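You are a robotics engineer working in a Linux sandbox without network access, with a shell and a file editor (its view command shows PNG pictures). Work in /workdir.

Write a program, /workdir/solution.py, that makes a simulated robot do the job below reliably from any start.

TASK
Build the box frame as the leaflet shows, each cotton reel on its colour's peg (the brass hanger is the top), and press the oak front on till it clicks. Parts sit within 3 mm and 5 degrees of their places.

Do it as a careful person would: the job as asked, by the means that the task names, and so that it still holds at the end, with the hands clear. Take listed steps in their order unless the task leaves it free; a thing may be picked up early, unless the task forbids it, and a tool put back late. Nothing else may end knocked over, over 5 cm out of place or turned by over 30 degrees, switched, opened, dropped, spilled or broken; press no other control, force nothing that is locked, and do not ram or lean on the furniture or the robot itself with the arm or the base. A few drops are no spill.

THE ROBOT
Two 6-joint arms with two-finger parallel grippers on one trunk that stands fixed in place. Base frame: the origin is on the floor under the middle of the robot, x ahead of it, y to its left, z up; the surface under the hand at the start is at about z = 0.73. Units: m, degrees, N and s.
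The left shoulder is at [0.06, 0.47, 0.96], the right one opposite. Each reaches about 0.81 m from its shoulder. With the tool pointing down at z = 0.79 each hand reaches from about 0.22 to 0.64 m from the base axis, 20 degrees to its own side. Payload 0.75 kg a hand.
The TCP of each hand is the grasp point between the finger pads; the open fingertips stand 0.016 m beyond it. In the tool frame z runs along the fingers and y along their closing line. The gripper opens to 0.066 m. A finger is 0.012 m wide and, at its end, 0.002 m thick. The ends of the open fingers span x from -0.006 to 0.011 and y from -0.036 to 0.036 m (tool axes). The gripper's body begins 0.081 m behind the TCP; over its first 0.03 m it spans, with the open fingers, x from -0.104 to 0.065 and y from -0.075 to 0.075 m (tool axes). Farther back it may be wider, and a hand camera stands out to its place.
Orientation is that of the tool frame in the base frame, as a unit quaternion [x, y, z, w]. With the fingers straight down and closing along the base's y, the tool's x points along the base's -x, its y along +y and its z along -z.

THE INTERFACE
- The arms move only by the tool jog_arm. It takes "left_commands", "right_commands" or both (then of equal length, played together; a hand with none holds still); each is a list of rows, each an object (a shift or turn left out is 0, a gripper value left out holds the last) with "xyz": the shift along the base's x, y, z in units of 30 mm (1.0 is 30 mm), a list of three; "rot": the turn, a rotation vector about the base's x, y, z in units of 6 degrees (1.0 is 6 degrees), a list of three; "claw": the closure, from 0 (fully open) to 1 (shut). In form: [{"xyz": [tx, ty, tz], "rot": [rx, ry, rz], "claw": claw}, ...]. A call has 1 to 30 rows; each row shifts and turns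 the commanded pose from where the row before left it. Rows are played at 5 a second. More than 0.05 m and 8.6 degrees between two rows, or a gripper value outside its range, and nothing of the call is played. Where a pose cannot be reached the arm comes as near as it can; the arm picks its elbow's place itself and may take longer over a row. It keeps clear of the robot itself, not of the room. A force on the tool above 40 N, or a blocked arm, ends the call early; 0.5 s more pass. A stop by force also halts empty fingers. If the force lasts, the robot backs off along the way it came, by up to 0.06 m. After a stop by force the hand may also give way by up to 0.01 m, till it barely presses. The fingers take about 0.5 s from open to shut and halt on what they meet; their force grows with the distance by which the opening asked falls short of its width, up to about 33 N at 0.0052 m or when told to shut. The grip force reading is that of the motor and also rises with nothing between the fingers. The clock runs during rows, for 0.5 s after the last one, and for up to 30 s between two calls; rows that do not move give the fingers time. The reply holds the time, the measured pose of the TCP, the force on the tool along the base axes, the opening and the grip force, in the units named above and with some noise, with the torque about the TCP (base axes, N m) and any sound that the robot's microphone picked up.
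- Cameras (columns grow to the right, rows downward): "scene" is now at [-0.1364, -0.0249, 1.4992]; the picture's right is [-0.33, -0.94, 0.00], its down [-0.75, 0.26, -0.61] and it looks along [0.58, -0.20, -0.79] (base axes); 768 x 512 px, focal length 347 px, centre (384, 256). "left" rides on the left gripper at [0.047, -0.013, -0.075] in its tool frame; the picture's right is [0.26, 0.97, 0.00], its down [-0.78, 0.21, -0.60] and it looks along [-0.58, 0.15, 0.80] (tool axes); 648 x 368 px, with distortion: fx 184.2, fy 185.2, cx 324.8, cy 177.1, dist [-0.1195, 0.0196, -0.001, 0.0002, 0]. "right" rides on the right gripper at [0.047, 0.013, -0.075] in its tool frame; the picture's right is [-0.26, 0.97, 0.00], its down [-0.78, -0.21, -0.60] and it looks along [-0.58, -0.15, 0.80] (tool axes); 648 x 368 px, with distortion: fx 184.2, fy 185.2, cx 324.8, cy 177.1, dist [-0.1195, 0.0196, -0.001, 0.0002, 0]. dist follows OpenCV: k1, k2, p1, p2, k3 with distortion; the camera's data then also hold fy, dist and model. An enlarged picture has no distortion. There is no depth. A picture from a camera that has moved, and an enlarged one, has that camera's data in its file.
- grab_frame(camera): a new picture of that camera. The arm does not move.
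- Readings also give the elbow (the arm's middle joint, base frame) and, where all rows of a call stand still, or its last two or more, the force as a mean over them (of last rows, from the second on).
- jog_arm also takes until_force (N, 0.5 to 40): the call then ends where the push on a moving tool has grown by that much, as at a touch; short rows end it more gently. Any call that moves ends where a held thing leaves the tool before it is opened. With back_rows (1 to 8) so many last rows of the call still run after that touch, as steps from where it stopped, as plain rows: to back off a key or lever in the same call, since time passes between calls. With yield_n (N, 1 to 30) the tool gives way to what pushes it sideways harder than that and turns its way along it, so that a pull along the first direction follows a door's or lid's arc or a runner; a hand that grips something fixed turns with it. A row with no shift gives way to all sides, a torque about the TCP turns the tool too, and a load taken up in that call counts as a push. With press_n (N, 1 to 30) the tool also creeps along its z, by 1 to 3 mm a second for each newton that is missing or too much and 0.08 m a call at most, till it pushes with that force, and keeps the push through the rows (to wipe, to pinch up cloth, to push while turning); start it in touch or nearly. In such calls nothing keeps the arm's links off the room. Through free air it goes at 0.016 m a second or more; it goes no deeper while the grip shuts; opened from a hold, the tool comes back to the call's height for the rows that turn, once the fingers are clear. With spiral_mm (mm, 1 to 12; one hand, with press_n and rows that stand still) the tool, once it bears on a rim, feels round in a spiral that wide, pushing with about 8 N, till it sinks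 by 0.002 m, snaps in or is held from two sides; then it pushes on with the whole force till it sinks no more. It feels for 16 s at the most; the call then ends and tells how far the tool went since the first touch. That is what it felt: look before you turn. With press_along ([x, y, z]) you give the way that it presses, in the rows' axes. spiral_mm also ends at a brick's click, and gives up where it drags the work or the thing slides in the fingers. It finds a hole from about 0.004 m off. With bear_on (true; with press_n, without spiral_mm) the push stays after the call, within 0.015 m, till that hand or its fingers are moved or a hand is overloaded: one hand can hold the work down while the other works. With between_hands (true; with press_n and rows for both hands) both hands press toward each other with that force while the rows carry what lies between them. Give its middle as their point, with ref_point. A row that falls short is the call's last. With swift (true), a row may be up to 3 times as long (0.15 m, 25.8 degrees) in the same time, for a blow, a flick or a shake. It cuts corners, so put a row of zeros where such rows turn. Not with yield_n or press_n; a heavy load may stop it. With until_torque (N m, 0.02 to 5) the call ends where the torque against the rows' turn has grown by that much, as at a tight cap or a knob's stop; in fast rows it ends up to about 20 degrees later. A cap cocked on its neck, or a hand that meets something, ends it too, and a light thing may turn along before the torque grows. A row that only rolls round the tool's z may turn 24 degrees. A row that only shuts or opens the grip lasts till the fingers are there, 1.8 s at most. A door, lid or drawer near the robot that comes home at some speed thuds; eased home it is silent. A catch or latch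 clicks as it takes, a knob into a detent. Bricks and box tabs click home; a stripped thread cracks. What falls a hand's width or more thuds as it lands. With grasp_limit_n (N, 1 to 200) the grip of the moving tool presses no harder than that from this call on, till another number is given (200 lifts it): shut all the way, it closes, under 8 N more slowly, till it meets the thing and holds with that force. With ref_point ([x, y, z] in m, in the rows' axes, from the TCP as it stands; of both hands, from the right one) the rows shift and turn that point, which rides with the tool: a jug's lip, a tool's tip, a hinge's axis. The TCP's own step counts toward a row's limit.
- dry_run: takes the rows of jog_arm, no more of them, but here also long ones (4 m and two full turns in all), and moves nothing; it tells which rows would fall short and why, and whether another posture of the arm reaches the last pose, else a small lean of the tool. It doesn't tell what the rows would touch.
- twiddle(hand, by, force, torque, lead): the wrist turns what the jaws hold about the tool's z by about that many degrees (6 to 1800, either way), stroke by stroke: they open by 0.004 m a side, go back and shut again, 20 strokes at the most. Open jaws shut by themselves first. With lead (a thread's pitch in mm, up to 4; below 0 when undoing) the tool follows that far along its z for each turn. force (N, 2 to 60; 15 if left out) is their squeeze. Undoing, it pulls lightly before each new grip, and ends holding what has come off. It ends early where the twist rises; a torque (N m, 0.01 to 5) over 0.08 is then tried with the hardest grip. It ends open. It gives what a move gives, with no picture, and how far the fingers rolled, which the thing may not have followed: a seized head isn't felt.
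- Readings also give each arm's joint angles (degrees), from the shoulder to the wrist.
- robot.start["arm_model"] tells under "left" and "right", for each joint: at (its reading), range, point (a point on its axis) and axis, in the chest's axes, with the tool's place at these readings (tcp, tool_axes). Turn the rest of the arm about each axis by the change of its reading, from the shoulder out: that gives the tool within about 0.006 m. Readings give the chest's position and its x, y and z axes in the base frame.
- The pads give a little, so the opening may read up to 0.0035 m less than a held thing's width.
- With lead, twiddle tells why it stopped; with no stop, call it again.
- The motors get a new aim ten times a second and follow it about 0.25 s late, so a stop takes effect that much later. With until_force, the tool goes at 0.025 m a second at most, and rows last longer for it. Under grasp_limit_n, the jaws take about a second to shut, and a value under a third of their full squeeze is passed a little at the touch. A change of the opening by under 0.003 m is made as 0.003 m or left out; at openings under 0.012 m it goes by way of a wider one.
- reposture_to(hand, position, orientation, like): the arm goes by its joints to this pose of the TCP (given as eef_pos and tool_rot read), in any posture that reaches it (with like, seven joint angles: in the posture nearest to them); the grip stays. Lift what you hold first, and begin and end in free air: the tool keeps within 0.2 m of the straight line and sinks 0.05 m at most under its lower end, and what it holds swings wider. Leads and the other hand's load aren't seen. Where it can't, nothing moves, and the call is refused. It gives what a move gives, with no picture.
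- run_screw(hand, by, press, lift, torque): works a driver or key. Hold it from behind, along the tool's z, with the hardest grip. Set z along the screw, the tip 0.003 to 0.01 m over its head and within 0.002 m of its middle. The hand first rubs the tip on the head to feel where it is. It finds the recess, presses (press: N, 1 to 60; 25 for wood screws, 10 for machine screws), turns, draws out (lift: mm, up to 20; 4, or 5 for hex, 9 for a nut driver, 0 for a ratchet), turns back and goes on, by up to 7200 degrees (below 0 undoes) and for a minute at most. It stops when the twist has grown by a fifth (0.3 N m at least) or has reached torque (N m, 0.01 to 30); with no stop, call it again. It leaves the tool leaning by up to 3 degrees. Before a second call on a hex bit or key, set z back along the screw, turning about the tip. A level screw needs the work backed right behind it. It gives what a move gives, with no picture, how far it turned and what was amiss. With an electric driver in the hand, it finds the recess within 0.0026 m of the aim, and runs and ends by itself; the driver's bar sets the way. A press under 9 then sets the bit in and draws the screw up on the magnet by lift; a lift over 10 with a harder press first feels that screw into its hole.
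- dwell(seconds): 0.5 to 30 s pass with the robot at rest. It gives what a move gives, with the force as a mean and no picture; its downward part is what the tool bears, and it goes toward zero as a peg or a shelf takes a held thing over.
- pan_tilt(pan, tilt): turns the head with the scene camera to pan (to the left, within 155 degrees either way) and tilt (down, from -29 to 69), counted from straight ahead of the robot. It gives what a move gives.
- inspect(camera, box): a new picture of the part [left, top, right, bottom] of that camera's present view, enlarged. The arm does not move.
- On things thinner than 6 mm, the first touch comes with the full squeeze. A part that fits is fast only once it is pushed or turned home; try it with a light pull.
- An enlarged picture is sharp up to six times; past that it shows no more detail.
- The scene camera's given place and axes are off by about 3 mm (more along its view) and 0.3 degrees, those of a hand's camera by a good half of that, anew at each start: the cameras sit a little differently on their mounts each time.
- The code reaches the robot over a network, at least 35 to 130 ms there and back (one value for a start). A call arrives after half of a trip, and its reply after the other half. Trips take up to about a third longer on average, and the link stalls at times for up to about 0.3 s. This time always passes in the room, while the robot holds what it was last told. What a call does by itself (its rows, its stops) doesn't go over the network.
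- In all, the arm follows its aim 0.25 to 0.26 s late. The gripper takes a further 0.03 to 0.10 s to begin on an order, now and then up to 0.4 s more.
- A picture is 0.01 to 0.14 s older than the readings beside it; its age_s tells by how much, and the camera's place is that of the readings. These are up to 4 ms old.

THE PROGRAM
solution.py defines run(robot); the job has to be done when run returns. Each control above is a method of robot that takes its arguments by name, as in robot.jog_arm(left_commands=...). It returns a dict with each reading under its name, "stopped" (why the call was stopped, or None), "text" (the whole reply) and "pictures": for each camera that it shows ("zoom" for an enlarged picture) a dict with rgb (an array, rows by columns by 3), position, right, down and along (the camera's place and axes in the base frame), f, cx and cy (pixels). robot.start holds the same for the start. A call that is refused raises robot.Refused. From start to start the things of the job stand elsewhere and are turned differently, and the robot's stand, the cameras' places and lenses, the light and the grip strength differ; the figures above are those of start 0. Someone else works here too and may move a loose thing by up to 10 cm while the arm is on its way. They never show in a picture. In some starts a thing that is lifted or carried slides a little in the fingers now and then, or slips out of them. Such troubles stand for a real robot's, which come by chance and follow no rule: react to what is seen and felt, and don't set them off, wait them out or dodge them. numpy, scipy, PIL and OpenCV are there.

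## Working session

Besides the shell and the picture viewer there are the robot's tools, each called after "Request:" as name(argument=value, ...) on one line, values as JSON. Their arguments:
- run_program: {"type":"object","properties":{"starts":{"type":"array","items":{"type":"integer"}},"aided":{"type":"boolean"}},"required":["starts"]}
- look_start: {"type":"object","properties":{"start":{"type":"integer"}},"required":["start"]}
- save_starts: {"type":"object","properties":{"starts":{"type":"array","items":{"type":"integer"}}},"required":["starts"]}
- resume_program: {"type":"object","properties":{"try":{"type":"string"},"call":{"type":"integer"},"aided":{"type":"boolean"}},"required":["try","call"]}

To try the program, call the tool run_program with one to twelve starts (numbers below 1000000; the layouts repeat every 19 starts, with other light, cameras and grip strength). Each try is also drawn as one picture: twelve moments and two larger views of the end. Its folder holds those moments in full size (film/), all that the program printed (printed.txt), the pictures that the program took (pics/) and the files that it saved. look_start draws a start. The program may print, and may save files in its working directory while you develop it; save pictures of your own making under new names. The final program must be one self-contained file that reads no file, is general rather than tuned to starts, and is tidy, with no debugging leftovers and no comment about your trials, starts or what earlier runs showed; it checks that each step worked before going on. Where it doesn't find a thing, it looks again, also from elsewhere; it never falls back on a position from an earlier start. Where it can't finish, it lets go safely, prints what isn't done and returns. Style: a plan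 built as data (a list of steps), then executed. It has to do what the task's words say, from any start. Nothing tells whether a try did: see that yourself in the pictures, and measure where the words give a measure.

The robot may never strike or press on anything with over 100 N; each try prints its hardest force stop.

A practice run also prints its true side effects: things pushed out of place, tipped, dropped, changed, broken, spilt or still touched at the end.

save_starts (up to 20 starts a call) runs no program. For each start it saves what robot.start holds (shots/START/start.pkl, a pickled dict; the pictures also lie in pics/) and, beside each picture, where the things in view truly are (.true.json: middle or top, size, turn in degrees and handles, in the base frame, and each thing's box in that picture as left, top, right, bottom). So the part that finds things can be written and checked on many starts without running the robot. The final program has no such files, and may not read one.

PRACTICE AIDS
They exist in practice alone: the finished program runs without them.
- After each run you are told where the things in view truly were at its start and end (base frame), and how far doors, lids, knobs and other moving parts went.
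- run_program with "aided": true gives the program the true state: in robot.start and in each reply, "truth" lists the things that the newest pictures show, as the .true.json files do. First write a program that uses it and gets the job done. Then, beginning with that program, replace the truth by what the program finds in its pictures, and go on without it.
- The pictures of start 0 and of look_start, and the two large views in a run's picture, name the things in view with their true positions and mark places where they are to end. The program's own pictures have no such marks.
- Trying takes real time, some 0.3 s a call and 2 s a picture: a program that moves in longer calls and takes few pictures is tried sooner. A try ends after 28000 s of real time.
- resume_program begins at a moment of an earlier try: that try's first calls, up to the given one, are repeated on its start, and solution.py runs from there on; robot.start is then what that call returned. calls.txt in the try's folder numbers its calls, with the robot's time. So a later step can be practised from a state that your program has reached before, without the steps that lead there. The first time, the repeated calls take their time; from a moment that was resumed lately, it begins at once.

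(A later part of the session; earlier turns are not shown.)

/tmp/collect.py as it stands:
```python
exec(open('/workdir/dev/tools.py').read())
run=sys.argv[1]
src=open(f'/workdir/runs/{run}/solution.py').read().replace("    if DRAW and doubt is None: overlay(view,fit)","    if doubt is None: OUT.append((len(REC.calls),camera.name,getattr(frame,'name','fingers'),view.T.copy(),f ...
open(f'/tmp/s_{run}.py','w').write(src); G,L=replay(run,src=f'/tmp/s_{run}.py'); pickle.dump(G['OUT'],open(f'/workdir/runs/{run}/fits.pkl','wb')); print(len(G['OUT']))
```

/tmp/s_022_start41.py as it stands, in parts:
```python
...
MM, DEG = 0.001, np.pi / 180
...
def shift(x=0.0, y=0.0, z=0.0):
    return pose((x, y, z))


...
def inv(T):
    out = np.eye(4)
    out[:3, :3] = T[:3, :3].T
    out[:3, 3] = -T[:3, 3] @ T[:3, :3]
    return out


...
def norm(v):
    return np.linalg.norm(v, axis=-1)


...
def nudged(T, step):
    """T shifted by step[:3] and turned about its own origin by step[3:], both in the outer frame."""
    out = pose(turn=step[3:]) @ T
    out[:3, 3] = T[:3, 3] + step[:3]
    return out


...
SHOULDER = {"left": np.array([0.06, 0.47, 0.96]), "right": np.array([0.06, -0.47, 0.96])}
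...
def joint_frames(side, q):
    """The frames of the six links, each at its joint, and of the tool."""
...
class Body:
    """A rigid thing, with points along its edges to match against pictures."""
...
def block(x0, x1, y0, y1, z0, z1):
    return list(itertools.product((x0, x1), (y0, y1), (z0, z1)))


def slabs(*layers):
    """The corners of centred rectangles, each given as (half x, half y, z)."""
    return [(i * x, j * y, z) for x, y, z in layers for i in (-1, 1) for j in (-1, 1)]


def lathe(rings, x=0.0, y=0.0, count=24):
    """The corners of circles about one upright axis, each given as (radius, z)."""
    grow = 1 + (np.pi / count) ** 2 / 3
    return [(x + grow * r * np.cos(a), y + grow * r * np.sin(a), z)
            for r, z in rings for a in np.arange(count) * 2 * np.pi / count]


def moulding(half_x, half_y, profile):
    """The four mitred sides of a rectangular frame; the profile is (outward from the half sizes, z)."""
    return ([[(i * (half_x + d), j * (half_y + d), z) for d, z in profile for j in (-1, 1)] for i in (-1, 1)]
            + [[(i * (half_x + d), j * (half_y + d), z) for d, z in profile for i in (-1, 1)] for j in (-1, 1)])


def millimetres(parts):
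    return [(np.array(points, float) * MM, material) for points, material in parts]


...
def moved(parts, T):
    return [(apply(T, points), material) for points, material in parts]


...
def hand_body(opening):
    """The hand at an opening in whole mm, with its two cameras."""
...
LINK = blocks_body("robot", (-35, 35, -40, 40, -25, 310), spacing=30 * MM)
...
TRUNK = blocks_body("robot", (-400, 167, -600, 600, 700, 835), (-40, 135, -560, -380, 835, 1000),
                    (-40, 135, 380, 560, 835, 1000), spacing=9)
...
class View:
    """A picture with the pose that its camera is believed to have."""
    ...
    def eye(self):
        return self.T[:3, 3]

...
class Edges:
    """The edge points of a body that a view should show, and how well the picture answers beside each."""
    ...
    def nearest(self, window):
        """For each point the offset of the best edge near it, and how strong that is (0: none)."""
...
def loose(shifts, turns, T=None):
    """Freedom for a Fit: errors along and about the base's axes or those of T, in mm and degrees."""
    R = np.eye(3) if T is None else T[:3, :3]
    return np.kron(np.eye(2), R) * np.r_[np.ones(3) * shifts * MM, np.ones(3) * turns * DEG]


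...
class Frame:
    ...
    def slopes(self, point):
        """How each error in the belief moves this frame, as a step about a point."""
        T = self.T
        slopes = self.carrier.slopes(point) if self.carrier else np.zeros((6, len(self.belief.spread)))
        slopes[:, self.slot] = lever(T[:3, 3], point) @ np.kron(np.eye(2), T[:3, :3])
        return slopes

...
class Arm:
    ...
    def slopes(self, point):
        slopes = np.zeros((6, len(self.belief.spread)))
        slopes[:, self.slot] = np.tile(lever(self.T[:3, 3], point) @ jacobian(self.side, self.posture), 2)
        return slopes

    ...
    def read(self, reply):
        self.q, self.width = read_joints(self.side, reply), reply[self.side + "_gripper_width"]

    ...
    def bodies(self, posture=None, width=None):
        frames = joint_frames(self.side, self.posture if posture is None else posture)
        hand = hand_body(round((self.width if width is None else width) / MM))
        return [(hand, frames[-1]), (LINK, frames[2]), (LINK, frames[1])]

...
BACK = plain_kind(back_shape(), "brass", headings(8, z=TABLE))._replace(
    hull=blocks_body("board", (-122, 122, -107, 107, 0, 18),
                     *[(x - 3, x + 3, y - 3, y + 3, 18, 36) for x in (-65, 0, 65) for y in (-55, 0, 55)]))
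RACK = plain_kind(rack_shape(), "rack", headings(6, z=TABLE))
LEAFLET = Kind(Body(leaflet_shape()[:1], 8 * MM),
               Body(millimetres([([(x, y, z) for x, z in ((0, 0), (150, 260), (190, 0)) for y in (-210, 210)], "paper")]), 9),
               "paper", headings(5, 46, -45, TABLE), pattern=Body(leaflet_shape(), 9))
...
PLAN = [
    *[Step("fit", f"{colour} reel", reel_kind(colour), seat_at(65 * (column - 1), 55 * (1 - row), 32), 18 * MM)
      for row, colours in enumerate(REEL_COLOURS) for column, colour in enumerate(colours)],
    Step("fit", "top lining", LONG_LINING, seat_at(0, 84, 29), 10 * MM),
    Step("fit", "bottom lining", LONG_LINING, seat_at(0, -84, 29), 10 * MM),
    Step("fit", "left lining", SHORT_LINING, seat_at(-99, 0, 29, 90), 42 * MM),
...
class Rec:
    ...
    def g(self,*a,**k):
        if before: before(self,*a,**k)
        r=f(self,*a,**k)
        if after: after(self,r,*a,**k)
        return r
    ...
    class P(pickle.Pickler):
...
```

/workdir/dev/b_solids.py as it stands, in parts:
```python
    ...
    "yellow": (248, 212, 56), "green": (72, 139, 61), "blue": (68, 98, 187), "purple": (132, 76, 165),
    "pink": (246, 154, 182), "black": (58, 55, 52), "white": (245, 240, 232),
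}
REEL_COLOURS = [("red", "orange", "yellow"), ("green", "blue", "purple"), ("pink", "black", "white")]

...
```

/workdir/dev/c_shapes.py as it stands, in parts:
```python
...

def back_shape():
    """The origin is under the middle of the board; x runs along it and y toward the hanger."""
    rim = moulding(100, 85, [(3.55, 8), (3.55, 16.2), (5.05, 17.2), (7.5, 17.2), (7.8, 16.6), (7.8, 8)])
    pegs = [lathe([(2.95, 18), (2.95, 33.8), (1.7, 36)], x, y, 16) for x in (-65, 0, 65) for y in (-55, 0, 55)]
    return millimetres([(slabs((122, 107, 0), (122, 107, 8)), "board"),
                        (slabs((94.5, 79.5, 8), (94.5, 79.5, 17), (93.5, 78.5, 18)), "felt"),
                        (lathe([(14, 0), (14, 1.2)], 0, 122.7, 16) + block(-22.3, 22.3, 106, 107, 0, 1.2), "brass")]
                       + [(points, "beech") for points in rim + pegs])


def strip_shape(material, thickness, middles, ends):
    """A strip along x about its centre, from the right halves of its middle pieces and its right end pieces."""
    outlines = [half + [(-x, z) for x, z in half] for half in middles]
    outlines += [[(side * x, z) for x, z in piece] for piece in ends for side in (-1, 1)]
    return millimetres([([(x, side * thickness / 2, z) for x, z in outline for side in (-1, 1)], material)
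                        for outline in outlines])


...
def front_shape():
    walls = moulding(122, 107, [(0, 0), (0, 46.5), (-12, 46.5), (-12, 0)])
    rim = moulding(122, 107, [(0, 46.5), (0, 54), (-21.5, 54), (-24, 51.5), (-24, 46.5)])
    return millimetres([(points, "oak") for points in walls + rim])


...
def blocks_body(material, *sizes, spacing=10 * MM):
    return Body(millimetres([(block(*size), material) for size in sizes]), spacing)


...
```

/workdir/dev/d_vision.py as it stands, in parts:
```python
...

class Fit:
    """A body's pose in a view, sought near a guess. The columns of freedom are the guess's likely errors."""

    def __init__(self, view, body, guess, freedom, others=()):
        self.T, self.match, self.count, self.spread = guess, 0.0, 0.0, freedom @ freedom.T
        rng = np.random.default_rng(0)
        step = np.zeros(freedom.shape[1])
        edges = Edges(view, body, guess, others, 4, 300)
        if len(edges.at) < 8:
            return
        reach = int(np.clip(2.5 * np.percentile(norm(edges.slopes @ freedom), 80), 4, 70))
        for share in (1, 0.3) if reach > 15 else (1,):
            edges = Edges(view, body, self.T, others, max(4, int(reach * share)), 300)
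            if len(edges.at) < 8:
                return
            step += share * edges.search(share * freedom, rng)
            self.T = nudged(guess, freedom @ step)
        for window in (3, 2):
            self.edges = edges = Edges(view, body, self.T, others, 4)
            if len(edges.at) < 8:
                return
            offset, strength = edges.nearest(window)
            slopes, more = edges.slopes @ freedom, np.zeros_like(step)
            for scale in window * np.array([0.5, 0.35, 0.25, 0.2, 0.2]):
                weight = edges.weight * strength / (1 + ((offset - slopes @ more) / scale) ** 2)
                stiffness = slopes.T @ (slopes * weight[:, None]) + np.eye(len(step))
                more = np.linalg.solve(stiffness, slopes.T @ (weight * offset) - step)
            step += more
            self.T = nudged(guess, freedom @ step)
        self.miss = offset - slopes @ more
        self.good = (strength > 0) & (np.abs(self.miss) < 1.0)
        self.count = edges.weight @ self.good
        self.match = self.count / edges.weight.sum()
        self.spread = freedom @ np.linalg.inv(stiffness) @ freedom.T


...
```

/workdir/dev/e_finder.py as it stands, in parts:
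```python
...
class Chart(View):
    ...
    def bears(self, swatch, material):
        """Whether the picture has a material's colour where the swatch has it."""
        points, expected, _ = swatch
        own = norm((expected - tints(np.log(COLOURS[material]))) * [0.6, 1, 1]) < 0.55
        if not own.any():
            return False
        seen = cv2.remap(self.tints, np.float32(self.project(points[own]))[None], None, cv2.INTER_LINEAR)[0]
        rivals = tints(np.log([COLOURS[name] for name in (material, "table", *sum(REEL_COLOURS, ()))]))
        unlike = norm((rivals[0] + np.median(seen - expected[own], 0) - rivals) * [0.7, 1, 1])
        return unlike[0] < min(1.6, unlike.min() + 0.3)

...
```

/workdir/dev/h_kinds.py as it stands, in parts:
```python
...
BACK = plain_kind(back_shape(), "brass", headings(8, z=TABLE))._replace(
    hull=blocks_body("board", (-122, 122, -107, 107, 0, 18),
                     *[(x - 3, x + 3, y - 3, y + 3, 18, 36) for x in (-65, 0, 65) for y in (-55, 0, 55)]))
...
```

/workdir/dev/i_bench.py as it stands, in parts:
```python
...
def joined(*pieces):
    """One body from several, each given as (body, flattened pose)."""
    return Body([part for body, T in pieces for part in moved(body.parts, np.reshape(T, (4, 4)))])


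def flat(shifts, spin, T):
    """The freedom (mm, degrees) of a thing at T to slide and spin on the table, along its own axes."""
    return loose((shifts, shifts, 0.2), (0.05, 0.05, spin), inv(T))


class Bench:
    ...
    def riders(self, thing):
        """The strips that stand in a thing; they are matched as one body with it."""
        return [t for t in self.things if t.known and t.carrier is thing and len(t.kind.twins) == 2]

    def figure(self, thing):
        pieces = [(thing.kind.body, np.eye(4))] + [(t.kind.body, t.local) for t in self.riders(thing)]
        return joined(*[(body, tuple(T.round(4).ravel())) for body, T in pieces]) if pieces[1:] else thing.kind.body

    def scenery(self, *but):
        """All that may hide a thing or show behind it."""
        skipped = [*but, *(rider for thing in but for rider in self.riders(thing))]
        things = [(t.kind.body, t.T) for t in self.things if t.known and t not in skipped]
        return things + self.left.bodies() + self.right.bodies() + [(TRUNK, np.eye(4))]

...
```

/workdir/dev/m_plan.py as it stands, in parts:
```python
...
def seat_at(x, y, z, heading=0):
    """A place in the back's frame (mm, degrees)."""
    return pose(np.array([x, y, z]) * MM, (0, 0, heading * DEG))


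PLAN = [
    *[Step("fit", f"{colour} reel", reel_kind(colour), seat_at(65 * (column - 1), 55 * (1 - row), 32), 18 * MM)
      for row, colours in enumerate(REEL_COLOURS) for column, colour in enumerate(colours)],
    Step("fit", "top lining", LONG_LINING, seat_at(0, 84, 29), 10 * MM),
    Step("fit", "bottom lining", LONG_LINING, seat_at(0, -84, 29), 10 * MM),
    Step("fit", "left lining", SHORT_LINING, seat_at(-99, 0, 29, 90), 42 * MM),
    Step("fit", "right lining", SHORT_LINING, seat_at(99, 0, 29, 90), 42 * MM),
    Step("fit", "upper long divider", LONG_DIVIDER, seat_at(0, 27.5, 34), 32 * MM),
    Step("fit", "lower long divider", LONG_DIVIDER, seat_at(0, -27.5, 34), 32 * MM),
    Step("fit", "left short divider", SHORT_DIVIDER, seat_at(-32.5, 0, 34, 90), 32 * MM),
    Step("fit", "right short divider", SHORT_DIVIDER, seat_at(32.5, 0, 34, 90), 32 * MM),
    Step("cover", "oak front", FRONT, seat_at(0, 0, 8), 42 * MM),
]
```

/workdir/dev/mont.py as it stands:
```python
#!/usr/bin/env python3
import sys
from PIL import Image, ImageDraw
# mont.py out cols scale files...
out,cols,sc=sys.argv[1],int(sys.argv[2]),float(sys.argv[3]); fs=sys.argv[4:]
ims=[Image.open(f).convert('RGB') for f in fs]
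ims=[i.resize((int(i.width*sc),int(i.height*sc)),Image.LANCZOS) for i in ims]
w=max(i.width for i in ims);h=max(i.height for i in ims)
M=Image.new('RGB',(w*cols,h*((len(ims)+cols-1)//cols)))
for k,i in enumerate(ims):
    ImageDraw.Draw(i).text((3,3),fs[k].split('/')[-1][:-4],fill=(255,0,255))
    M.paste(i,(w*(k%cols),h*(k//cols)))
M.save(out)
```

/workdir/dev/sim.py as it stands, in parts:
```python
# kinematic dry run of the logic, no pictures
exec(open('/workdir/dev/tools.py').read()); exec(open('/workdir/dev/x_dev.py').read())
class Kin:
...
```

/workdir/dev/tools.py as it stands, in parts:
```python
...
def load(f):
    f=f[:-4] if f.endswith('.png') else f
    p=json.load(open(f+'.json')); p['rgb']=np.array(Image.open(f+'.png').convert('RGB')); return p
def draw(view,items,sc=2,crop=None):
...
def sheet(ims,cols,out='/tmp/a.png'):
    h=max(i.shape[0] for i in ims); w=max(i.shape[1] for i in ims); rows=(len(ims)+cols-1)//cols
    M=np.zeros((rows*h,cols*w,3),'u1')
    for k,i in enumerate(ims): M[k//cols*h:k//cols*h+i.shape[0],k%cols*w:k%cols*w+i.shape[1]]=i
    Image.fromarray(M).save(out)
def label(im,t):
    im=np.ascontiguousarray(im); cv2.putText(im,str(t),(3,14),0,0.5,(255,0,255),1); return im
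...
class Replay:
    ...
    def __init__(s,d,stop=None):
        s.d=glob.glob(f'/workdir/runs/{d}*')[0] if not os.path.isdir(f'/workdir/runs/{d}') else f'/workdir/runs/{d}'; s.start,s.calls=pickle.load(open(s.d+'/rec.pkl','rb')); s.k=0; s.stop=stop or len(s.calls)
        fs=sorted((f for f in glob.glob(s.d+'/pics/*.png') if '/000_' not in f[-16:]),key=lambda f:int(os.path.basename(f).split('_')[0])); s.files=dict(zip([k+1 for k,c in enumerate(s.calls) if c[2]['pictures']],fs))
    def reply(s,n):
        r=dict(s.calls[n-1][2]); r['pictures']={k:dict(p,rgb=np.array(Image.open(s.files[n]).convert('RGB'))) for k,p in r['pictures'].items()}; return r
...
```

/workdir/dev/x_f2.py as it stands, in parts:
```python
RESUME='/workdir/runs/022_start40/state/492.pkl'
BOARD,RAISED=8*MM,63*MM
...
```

```bash
cd /workdir; ls runs/024_start40/pics | head -8; cat > dev/bundle.py <<'E'
def bundle(shape,p0,obs,rounds=4,prior=3.):
    """obs: list of [view, T, others, extra parts]; shape(p)->parts"""
    names=list(p0); p=np.array([p0[n] for n in names],float); P=lambda p:shape(dict(zip(names,p)))
    for it in range(rounds):
        base=P(p); C=np.vstack([x for x,_ in base]); D=np.array([(np.vstack([x for x,_ in P(p+e*.01)])-C)/.01 for e in np.eye(len(p))]); H=np.eye(len(p))/prior**2; g=np.zeros(len(p)); bodies={}; ms=[]
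        for o in obs:
            v,T,others,key,extra=o
            if key not in bodies: bodies[key]=Body(base+extra,2*MM)
            B=bodies[key]; e=Edges(v,B,T,others,7,2500)
            if len(e.at)<60: continue
            off,st=e.nearest(5 if it<2 else 3); DD=np.concatenate([D,np.zeros((len(p),len(B.corners)-len(C),3))],1); a,b=B.ends[e.ids].T; dP=DD[:,a]+B.shares[e.ids]*(DD[:,b]-DD[:,a])
            Jp=np.einsum('pnk,nk->np',dP@T[:3,:3].T,e.slopes[:,:3]); Jv=e.slopes@loose(2,.5); w=e.weight*st/(1+(off/(2 if it<2 else 1))**2)
            A=np.linalg.inv(Jv.T@(Jv*w[:,None])+np.eye(6)); X=Jp.T@(Jv*w[:,None]); H+=Jp.T@(Jp*w[:,None])-X@A@X.T; gv=Jv.T@(w*off); g+=Jp.T@(w*off)-X@A@gv; ms.append((o,A,gv,X,(e.weight@((st>0)&(abs(off)<1)))/e.weight.sum()))
        d=np.linalg.solve(H,g); p+=d
        for o,A,gv,X,_ in ms: o[1]=nudged(o[1],loose(2,.5)@A@(gv-X.T@d))
        print(it,len(ms),round(np.mean([m[4] for m in ms]),3),' '.join(f'{n}={x:.2f}({s:.2f})' for n,x,s in zip(names,p,np.sqrt(np.diag(np.linalg.inv(H))))),flush=True)
    return dict(zip(names,p))
KINDS={s.name:s.kind for s in PLAN}; KINDS.update(back=BACK,rack=RACK,leaflet=LEAFLET)
def scene_of(things,arms,skip):
    out=[(KINDS[n].body,T) for n,(T,c) in things.items() if n in KINDS and n not in skip]
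    for s,(q,wd) in arms.items():
        F=joint_frames(s,q); out+=[(hand_body(round(wd/MM)),F[-1]),(LINK,F[2]),(LINK,F[1])]
    return out+[(TRUNK,np.eye(4))]
E
cat > /tmp/r.py <<'E'
exec(open('/workdir/dev/tools.py').read()); exec(open('/workdir/dev/bundle.py').read())
def shape(p):
    rim = moulding(100, 85, [(p['ri'], p['bt']), (p['ri'], p['riz']), (p['rit'], p['rt']), (p['rot'], p['rt']), (p['ro'], p['roz']), (p['ro'], p['bt'])])
    pegs = [lathe([(2.95, 20), (2.95, 35.8), (1.7, 38)], x, y, 16) for x in (-65, 0, 65) for y in (-55, 0, 55)]
    return millimetres([(slabs((p['bx'], p['by'], p['bb']), (p['bx'], p['by'], p['bt'])), "board"),
                        (slabs((94.5+p['f'], 79.5+p['f'], 10), (94.5+p['f'], 79.5+p['f'], 19), (93.5+p['f'], 78.5+p['f'], 20)), "felt"),
                        (lathe([(p['hr'], p['h']-1.2), (p['hr'], p['h'])], 0, p['hy'], 16) + block(-p['hw'], p['hw'], 106, 107, p['h']-1.2, p['h']), "brass")]
                       + [(points, "beech") for points in rim + pegs])
obs=[]; rng=np.random.default_rng(1)
for run in ('022_start40','022_start41','022_start46','022_start51'):
    R=Replay(run)
    for n,cam,name,Tc,T,m,things,arms in pickle.load(open(f'runs/{run}/fits.pkl','rb')):
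        if name!='back' or rng.random()>(.15 if cam=='scene' else .5): continue
        on=[s for s in PLAN if things.get(s.name,(0,0))[1]=='back' and 'divider' not in s.name]
        v=View(R.reply(n)['pictures']['zoom'],Tc); dT=T@inv(things['back'][0])
        things={k:((dT@A if c=='back' else A),c) for k,(A,c) in things.items()}
        obs.append([v,T@shift(z=-2*MM),scene_of(things,arms,['back']+[s.name for s in on]),len(on),[x for s in on for x in moved(s.kind.body.parts,shift(z=2*MM)@s.seat)]])
bundle(shape,dict(ri=3.55,riz=18.2,rit=5.05,rt=19.2,rot=7.2,ro=7.8,roz=18.4,bx=122,by=107,bb=4,bt=10,f=0,hr=14,h=3.5,hy=122.7,hw=22.3),obs,5)
E
time python3 /tmp/r.py
```

```text
546_zoom.json
546_zoom.png
547_zoom.json
547_zoom.png
548_zoom.json
548_zoom.png
549_zoom.json
549_zoom.png
0 91 0.725 ri=3.26(0.01) riz=18.27(0.02) rit=4.87(0.63) rt=19.33(0.08) rot=7.39(0.07) ro=7.86(0.01) roz=18.17(0.03) bx=121.98(0.01) by=106.80(0.01) bb=2.71(0.03) bt=9.63(0.02) f=-0.02(0.01) hr=14.52(0.09) h=3.29(0.06) hy=121.83(0.12) hw=22.28(0.07)
1 91 0.811 ri=3.16(0.01) riz=18.37(0.02) rit=4.83(0.40) rt=19.11(0.02) rot=7.59(0.01) ro=7.73(0.02) roz=18.42(0.08) bx=121.95(0.01) by=106.73(0.01) bb=2.65(0.03) bt=9.70(0.02) f=0.01(0.01) hr=14.68(0.09) h=3.32(0.06) hy=121.60(0.12) hw=22.22(0.07)
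2 91 0.83 ri=3.13(0.01) riz=18.33(0.02) rit=4.83(3.00) rt=18.66(0.02) rot=7.77(0.01) ro=7.77(0.02) roz=18.23(0.21) bx=121.95(0.01) by=106.73(0.01) bb=2.63(0.03) bt=9.63(0.02) f=-0.03(0.01) hr=14.71(0.09) h=3.25(0.06) hy=121.56(0.13) hw=22.23(0.08)
3 91 0.838 ri=3.11(0.01) riz=18.31(0.02) rit=4.83(3.00) rt=18.45(0.02) rot=7.86(0.01) ro=7.76(0.06) roz=18.23(3.00) bx=121.95(0.01) by=106.73(0.01) bb=2.62(0.03) bt=9.61(0.02) f=-0.04(0.01) hr=14.73(0.09) h=3.22(0.06) hy=121.54(0.13) hw=22.24(0.08)
4 91 0.843 ri=3.11(0.01) riz=18.30(0.02) rit=4.83(3.00) rt=18.38(0.02) rot=7.90(0.01) ro=7.68(0.05) roz=18.23(3.00) bx=121.95(0.01) by=106.73(0.01) bb=2.62(0.03) bt=9.61(0.02) f=-0.04(0.01) hr=14.74(0.09) h=3.21(0.06) hy=121.53(0.13) hw=22.26(0.08)
real	1m41.611s
user	1m57.019s
sys	0m0.533s
```

```bash
cd /workdir; sed -i 's/s.files=dict(zip(\[k+1 for k,c in enumerate(s.calls) if c\[2\]\[.pictures.\]\],fs))/s.files=dict(zip([k+1 for k,c in enumerate(s.calls) if c[2]["pictures"]][::-1],fs[::-1]))/' dev/tools.py; python3 /tmp/collect.py 024_start40 | tail -2 & python3 /tmp/collect.py 025_start40 | tail -2; wait
cat > /tmp/r.py <<'E'
exec(open('/workdir/dev/tools.py').read()); exec(open('/workdir/dev/bundle.py').read())
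def shape(p):
    walls = moulding(122+p['o'], 107+p['o'], [(0, 0), (0, p['g']), (-p['w'], p['g']), (-p['w'], 0)])
    rim = moulding(122+p['o'], 107+p['o'], [(0, p['g']), (0, p['h']), (-21.5, p['h']), (-p['r'], p['c']), (-p['r'], p['g'])])
    return millimetres([(points, "oak") for points in walls + rim])
obs=[]
for run in ('024_start40','025_start40'):
    R=Replay(run)
    for n,cam,name,Tc,T,m,things,arms in pickle.load(open(f'runs/{run}/fits.pkl','rb')):
        if name=='oak front': obs.append([View(R.reply(n)['pictures']['zoom'],Tc),T,scene_of(things,arms,[name]),0,[]])
bundle(shape,dict(o=0,g=46.5,w=12,h=54,r=24,c=51.5),obs,5)
E
python3 /tmp/r.py; dev/mont.py /tmp/a.png 2 1.5 runs/024_start40/ov/00{06,08}.jpg $(grep "right oak front  " runs/024_start40/log.txt | tail -4 | sed 's/\[\([0-9]*\)\].*/runs\/024_start40\/ov\/00\1.jpg/')
```

```text
calls 21 real 9 cpu 10
15
calls 67 real 14 cpu 18
34
0 33 0.823 o=0.02(0.04) g=47.35(0.28) w=12.19(0.03) h=53.81(0.03) r=23.96(0.02) c=51.76(0.03)
1 33 0.845 o=0.04(0.04) g=47.54(0.34) w=12.22(0.03) h=53.80(0.03) r=23.95(0.02) c=51.82(0.03)
2 33 0.847 o=0.05(0.04) g=47.78(0.33) w=12.22(0.03) h=53.80(0.03) r=23.91(0.02) c=51.86(0.03)
3 33 0.854 o=0.07(0.04) g=47.57(0.39) w=12.23(0.03) h=53.80(0.03) r=23.90(0.02) c=51.88(0.03)
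4 33 0.851 o=0.08(0.04) g=47.78(0.34) w=12.22(0.03) h=53.81(0.03) r=23.90(0.02) c=51.88(0.03)
```

View /tmp/a.png

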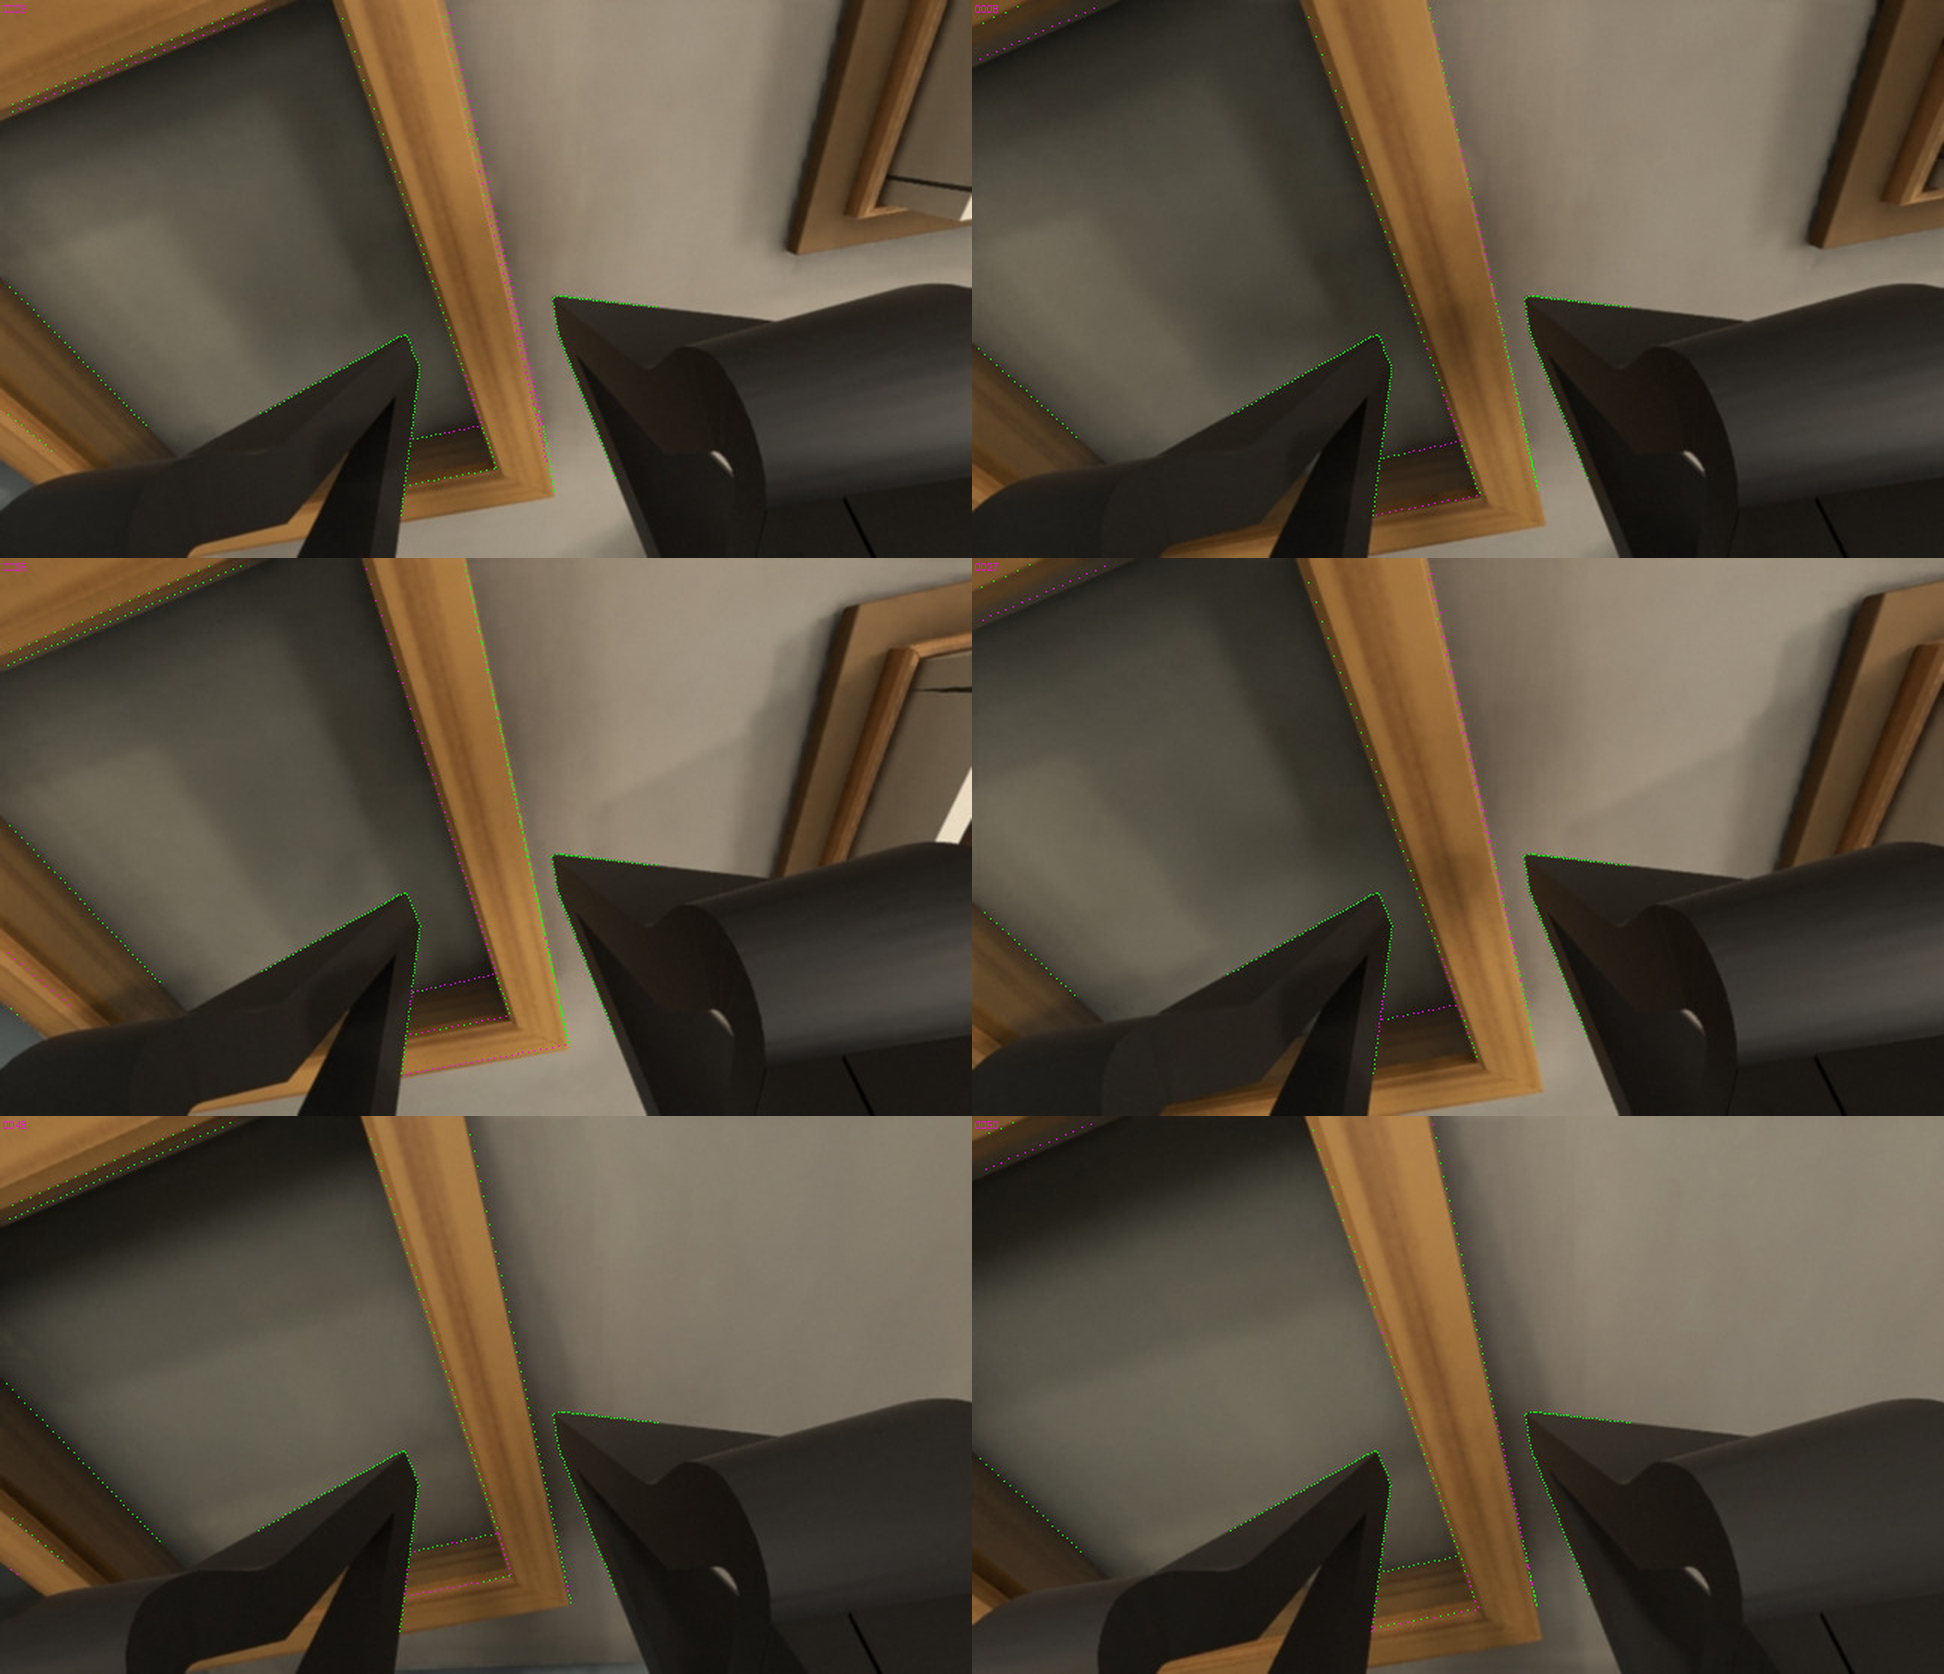

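```bash
cd /workdir; python3 - <<'E'
f='dev/c_shapes.py'; s=open(f).read()
old=s[s.index("    rim = moulding(100, 85"):s.index("def strip_shape")]
new='''    rim = moulding(100, 85, [(3.2, 10), (3.2, 18.3), (7.8, 18.3), (7.8, 10)])
    pegs = [lathe([(2.95, 20), (2.95, 35.8), (1.7, 38)], x, y, 16) for x, y in PEGS]
    return millimetres([(slabs((122, 106.8, 2.7), (122, 106.8, 9.8)), "board"),
                        (slabs((94.5, 79.5, 10), (94.5, 79.5, 19), (93.5, 78.5, 20)), "felt"),
                        (lathe([(14.7, 2), (14.7, 3.2)], 0, 121.5, 16) + block(-22.3, 22.3, 106, 107, 2, 3.2), "brass")]
                       + [(points, "oak") for points in rim] + [(points, "beech") for points in pegs])


'''
s=s.replace(old,new).replace("def back_shape():","PEGS = [(x, y) for y in (55, 0, -55) for x in (-65, 0, 65)]\n\n\ndef back_shape():")
s=s.replace("(-12, 46.5), (-12, 0)","(-12.2, 46.5), (-12.2, 0)").replace("(-24, 51.5)","(-24, 51.8)").replace("(-21.5, 54)","(-21.8, 54)")
open(f,'w').write(s)
f='dev/h_kinds.py'; s=open(f).read()
old=s[s.index('    hull=blocks_body("board"'):s.index("RACK = ")]
s=s.replace(old,'''    hull=blocks_body("board", (-122, 122, -107, 107, 0, 20), (-20, 20, 107, 136, 0, 4),
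                     *[(x - 3, x + 3, y - 3, y + 3, 20, 38) for x, y in PEGS]))
''')
open(f,'w').write(s)
f='dev/b_solids.py'; s=open(f).read()
s=s.replace('''[("red", "orange", "yellow"), ("green", "blue", "purple"), ("pink", "black", "white")]''','''("red", "orange", "yellow", "green", "blue", "purple", "pink", "black", "white")''').replace('"white": (245, 240, 232),','"white": (245, 240, 232), "shaded felt": (80, 74, 62),')
open(f,'w').write(s)
f='dev/e_finder.py'; s=open(f).read(); s=s.replace("*sum(REEL_COLOURS, ())","*REEL_COLOURS"); open(f,'w').write(s)
f='dev/m_plan.py'; s=open(f).read()
s=s.replace("seat_at(65 * (column - 1), 55 * (1 - row), 32), 18 * MM)\n      for row, colours in enumerate(REEL_COLOURS) for column, colour in enumerate(colours)]","seat_at(x, y, 34), 18 * MM)\n      for colour, (x, y) in zip(REEL_COLOURS, PEGS)]")
s=s.replace(", 29)",", 31)").replace(", 29, 90",", 31, 90").replace("27.5, 34)","27.5, 36)").replace("0, 34, 90","0, 36, 90").replace("seat_at(0, 0, 8)","seat_at(0, 0, 10)")
open(f,'w').write(s)
f='dev/i_bench.py'; s=open(f).read()
old=s[s.index('    """One body from several'):s.index("def flat(")]
s=s.replace(old,'''    """One body from several, each given as (body, flattened pose). Dividers put the felt in the shade."""
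    return Body([(points, "shaded felt" if material == "felt" and len(pieces) > 6 else material)
                 for body, T in pieces for points, material in moved(body.parts, np.reshape(T, (4, 4)))])


''')
old=s[s.index("        skipped = [*but"):s.index("        return things + self.left")]
s=s.replace(old,'''        things = [t for t in self.things if t.known and t not in but]
        whole = [t for t in things if not set(self.riders(t)) & set(but)]
        skipped = [rider for thing in [*but, *whole] for rider in self.riders(thing)]
        things = [(self.figure(t) if t in whole else t.kind.body, t.T) for t in things if t not in skipped]
''')
open(f,'w').write(s)
f='dev/d_vision.py'; s=open(f).read()
s=s.replace('''        for window in (3, 2):
            self.edges = edges = Edges(view, body, self.T, others, 4)
''','''        slack = np.clip(SLACK * np.median(norm(edges.slopes[:, :3])), 1.2, 2.5)
        for window in (2.5 * slack, 1.7 * slack):
            self.edges = edges = Edges(view, body, self.T, others, int(window + 2))
''').replace("np.abs(self.miss) < 1.0","np.abs(self.miss) < slack").replace("class Fit:","SLACK = 0.45 * MM\n\n\nclass Fit:")
open(f,'w').write(s)
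E
cat dev/m_plan.py | tail -14
cat > dev/refit.py <<'E'
exec(open('/workdir/dev/tools.py').read()); exec(open('/workdir/dev/bundle.py').read())
from collections import defaultdict
S=defaultdict(list); rng=np.random.default_rng(1); SEAT={s.name:s.seat for s in PLAN}
for run in sys.argv[1:]:
    R=Replay(run); old=run<'026'
    for n,cam,name,Tc,T,m,things,arms in pickle.load(open(f'/workdir/runs/{run}/fits.pkl','rb')):
        if name not in KINDS or n<22 or name=='leaflet' or n<200 and rng.random()<.7: continue
        v=View(R.reply(n)['pictures']['zoom'],Tc); dz=shift(z=-2*MM*old); things['back']=(things['back'][0]@dz,None)
        if name=='back': T=T@dz
        rid=[k for k,(A,c) in things.items() if c==name and 'reel' not in k]
        body=joined((KINDS[name].body,tuple(np.eye(4).ravel())),*[(KINDS[k].body,tuple((inv(things[name][0])@things[k][0]).round(4).ravel())) for k in rid]) if rid else KINDS[name].body
        sc=scene_of(things,arms,[name]+rid); f=Fit(v,body,T,loose(1,.4),sc); a=rng.random()*6.3; g=Fit(v,body,nudged(T,np.r_[.02*np.cos(a),.02*np.sin(a),0,0,0,rng.normal()*.1]),loose((4,4,1),(.3,.3,2)),sc)
        if hasattr(f,'edges') and f.edges.weight.sum()>20: S[name.split()[-1]+('L' if 'long' in name else '')+str(len(rid)>5)[0],cam=='scene',things[name][1] in SHOULDER].append((m,f.match,g.match if g.count>12 else 0))
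for k in sorted(S):
    a=np.array(S[k]); print(k,len(a),'old',np.percentile(a[:,0],[0,10,50]),'new',np.percentile(a[:,1],[0,10,50]),'false',np.percentile(a[:,2],[50,90,100]))
E
python3 dev/refit.py 022_start40 022_start46 > /tmp/o1 & python3 dev/refit.py 022_start41 022_start51; wait; cat /tmp/o1
```

```text
PLAN = [
    *[Step("fit", f"{colour} reel", reel_kind(colour), seat_at(x, y, 34), 18 * MM)
      for colour, (x, y) in zip(REEL_COLOURS, PEGS)],
    Step("fit", "top lining", LONG_LINING, seat_at(0, 84, 31), 10 * MM),
    Step("fit", "bottom lining", LONG_LINING, seat_at(0, -84, 31), 10 * MM),
    Step("fit", "left lining", SHORT_LINING, seat_at(-99, 0, 31, 90), 42 * MM),
    Step("fit", "right lining", SHORT_LINING, seat_at(99, 0, 31, 90), 42 * MM),
    Step("fit", "upper long divider", LONG_DIVIDER, seat_at(0, 27.5, 36), 32 * MM),
    Step("fit", "lower long divider", LONG_DIVIDER, seat_at(0, -27.5, 36), 32 * MM),
    Step("fit", "left short divider", SHORT_DIVIDER, seat_at(-32.5, 0, 36, 90), 32 * MM),
    Step("fit", "right short divider", SHORT_DIVIDER, seat_at(32.5, 0, 36, 90), 32 * MM),
    Step("cover", "oak front", FRONT, seat_at(0, 0, 10), 42 * MM),
]
('backF', False, False) 39 old [0.5  0.67 0.93] new [0.6  0.78 0.93] false [0.41 0.82 0.91]
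('backF', True, False) 41 old [0.75 0.75 0.85] new [0.85 0.86 0.9 ] false [0.45 0.57 0.59]
('backT', False, False) 8 old [0.46 0.48 0.58] new [0.51 0.52 0.63] false [0.19 0.36 0.41]
('backT', True, False) 10 old [0.63 0.67 0.75] new [0.73 0.76 0.87] false [0.42 0.45 0.46]
('dividerF', False, False) 8 old [0.77 0.79 0.85] new [0.8  0.81 0.87] false [0.64 0.89 0.92]
('dividerF', False, True) 17 old [0.33 0.46 0.6 ] new [0.46 0.47 0.71] false [0.23 0.68 0.78]
('dividerF', True, True) 9 old [0.41 0.53 0.62] new [0.41 0.53 0.64] false [0.15 0.3  0.69]
('dividerLF', False, False) 8 old [0.36 0.38 0.41] new [0.36 0.39 0.49] false [0.13 0.39 0.43]
('dividerLF', False, True) 15 old [0.33 0.36 0.47] new [0.36 0.4  0.6 ] false [0.2  0.56 0.8 ]
('dividerLF', True, True) 11 old [0.79 0.8  0.94] new [0.81 0.85 0.95] false [0.34 0.68 0.71]
('liningF', False, False) 16 old [0.6  0.78 0.95] new [0.93 0.94 0.96] false [0.3  0.84 0.87]
('liningF', False, True) 25 old [0.58 0.7  0.85] new [0.61 0.72 0.85] false [0.2  0.71 0.79]
('liningF', True, True) 15 old [0.8  0.84 0.9 ] new [0.8  0.85 0.92] false [0.51 0.78 0.96]
('rackF', False, False) 20 old [0.6  0.62 0.68] new [0.64 0.67 0.73] false [0.29 0.56 0.59]
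('rackT', False, False) 12 old [0.6  0.67 0.78] new [0.64 0.71 0.81] false [0.12 0.45 0.46]
('reelF', False, False) 14 old [0.72 0.75 0.81] new [0.76 0.78 0.86] false [0. 0. 0.]
('reelF', False, True) 14 old [0.67 0.71 0.79] new [0.7  0.77 0.88] false [0.   0.12 0.18]
('reelF', True, True) 10 old [0.66 0.73 0.79] new [0.66 0.75 0.83] false [0.   0.25 0.29]
('backF', False, False) 43 old [0.57 0.78 0.91] new [0.72 0.8  0.89] false [0.46 0.68 0.93]
('backF', True, False) 41 old [0.77 0.81 0.83] new [0.85 0.87 0.88] false [0.45 0.54 0.89]
('backT', False, False) 4 old [0.47 0.49 0.58] new [0.53 0.55 0.6 ] false [0.09 0.11 0.12]
('backT', True, False) 5 old [0.65 0.65 0.73] new [0.74 0.76 0.78] false [0.32 0.35 0.36]
('dividerF', False, False) 4 old [0.83 0.83 0.83] new [0.84 0.84 0.86] false [0.36 0.75 0.75]
('dividerF', False, True) 10 old [0.68 0.68 0.8 ] new [0.72 0.74 0.85] false [0.   0.72 0.93]
('dividerF', True, True) 2 old [0.77 0.77 0.78] new [0.82 0.82 0.82] false [0.35 0.57 0.62]
('dividerLF', False, False) 8 old [0.43 0.44 0.45] new [0.45 0.45 0.49] false [0.23 0.37 0.41]
('dividerLF', False, True) 17 old [0.37 0.42 0.61] new [0.47 0.56 0.7 ] false [0.43 0.6  0.84]
('dividerLF', True, True) 7 old [0.6  0.76 0.89] new [0.71 0.82 0.93] false [0.52 0.61 0.64]
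('liningF', False, False) 16 old [0.67 0.83 0.96] new [0.8  0.91 0.97] false [0.68 0.79 0.86]
('liningF', False, True) 26 old [0.51 0.68 0.87] new [0.55 0.71 0.89] false [0.31 0.86 0.89]
('liningF', True, True) 16 old [0.69 0.73 0.79] new [0.7  0.76 0.8 ] false [0.2  0.74 0.75]
('rackF', False, False) 16 old [0.57 0.6  0.67] new [0.6  0.62 0.71] false [0.31 0.45 0.53]
('rackT', False, False) 12 old [0.66 0.76 0.81] new [0.71 0.8  0.83] false [0.15 0.59 0.63]
('reelF', False, False) 17 old [0.64 0.78 0.84] new [0.71 0.83 0.89] false [0.   0.   0.14]
('reelF', False, True) 14 old [0.76 0.77 0.84] new [0.79 0.85 0.87] false [0.   0.   0.16]
('reelF', True, True) 4 old [0.64 0.67 0.77] new [0.68 0.7  0.78] false [0.   0.13 0.19]
```

```bash
cd /workdir; python3 - <<'E'
f='dev/d_vision.py'; s=open(f).read()
s=s.replace('''        self.match = self.count / edges.weight.sum()
''','''        bearings = np.arange(12) * 15 * DEG
        facing = edges.weight[:, None] * (edges.across @ [np.cos(bearings), np.sin(bearings)]) ** 4
        overall = self.count / edges.weight.sum()
        self.match = (overall + ((self.good @ facing + 6 * overall) / (facing.sum(0) + 6)).min()) / 2
''')
open(f,'w').write(s)
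f='dev/refit.py'; s=open(f).read()
s=s.replace("S=defaultdict(list);","S=defaultdict(list); ims=[];").replace("for k in sorted(S):","""        if hasattr(f,'edges') and f.edges.weight.sum()>20 and f.match<.5 and rng.random()<.4: ims.append(label(draw(v,[f],2),f'{n} {name} {f.match:.2f}'))
sheet(ims[:6],2,'/tmp/'+sys.argv[1]+'.png')
for k in sorted(S):""")
open(f,'w').write(s)
E
python3 dev/refit.py 022_start40 022_start46 > /tmp/o1 & python3 dev/refit.py 022_start41 022_start51; wait
```

```text
('backF', False, False) 41 old [0.5  0.68 0.93] new [0.56 0.75 0.89] false [0.25 0.5  0.84]
('backF', True, False) 38 old [0.75 0.75 0.85] new [0.84 0.85 0.88] false [0.32 0.39 0.45]
('backT', False, False) 8 old [0.46 0.48 0.58] new [0.48 0.49 0.61] false [0.16 0.28 0.31]
('backT', True, False) 10 old [0.63 0.67 0.75] new [0.69 0.72 0.85] false [0.26 0.35 0.38]
('dividerF', False, False) 8 old [0.77 0.79 0.85] new [0.8  0.8  0.85] false [0.16 0.69 0.78]
('dividerF', False, True) 17 old [0.33 0.46 0.6 ] new [0.41 0.44 0.68] false [0.31 0.69 0.85]
('dividerF', True, True) 9 old [0.41 0.53 0.62] new [0.39 0.5  0.63] false [0.44 0.5  0.5 ]
('dividerLF', False, False) 8 old [0.36 0.38 0.41] new [0.35 0.37 0.47] false [0.16 0.53 0.84]
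('dividerLF', False, True) 15 old [0.33 0.36 0.47] new [0.35 0.37 0.58] false [0.15 0.35 0.44]
('dividerLF', True, True) 11 old [0.79 0.8  0.94] new [0.8  0.85 0.91] false [0.3  0.44 0.45]
('liningF', False, False) 16 old [0.6  0.78 0.95] new [0.9  0.92 0.93] false [0.13 0.55 0.58]
('liningF', False, True) 25 old [0.58 0.7  0.85] new [0.58 0.66 0.84] false [0.32 0.57 0.63]
('liningF', True, True) 15 old [0.8  0.84 0.9 ] new [0.68 0.7  0.83] false [0.27 0.53 0.88]
('rackF', False, False) 20 old [0.6  0.62 0.68] new [0.61 0.65 0.71] false [0.24 0.38 0.43]
('rackT', False, False) 12 old [0.6  0.67 0.78] new [0.59 0.66 0.76] false [0.14 0.46 0.47]
('reelF', False, False) 15 old [0.72 0.75 0.81] new [0.7  0.74 0.84] false [0. 0. 0.]
('reelF', False, True) 15 old [0.67 0.76 0.83] new [0.74 0.79 0.87] false [0.   0.12 0.13]
('reelF', True, True) 7 old [0.66 0.67 0.78] new [0.63 0.68 0.78] false [0.   0.21 0.23]
```

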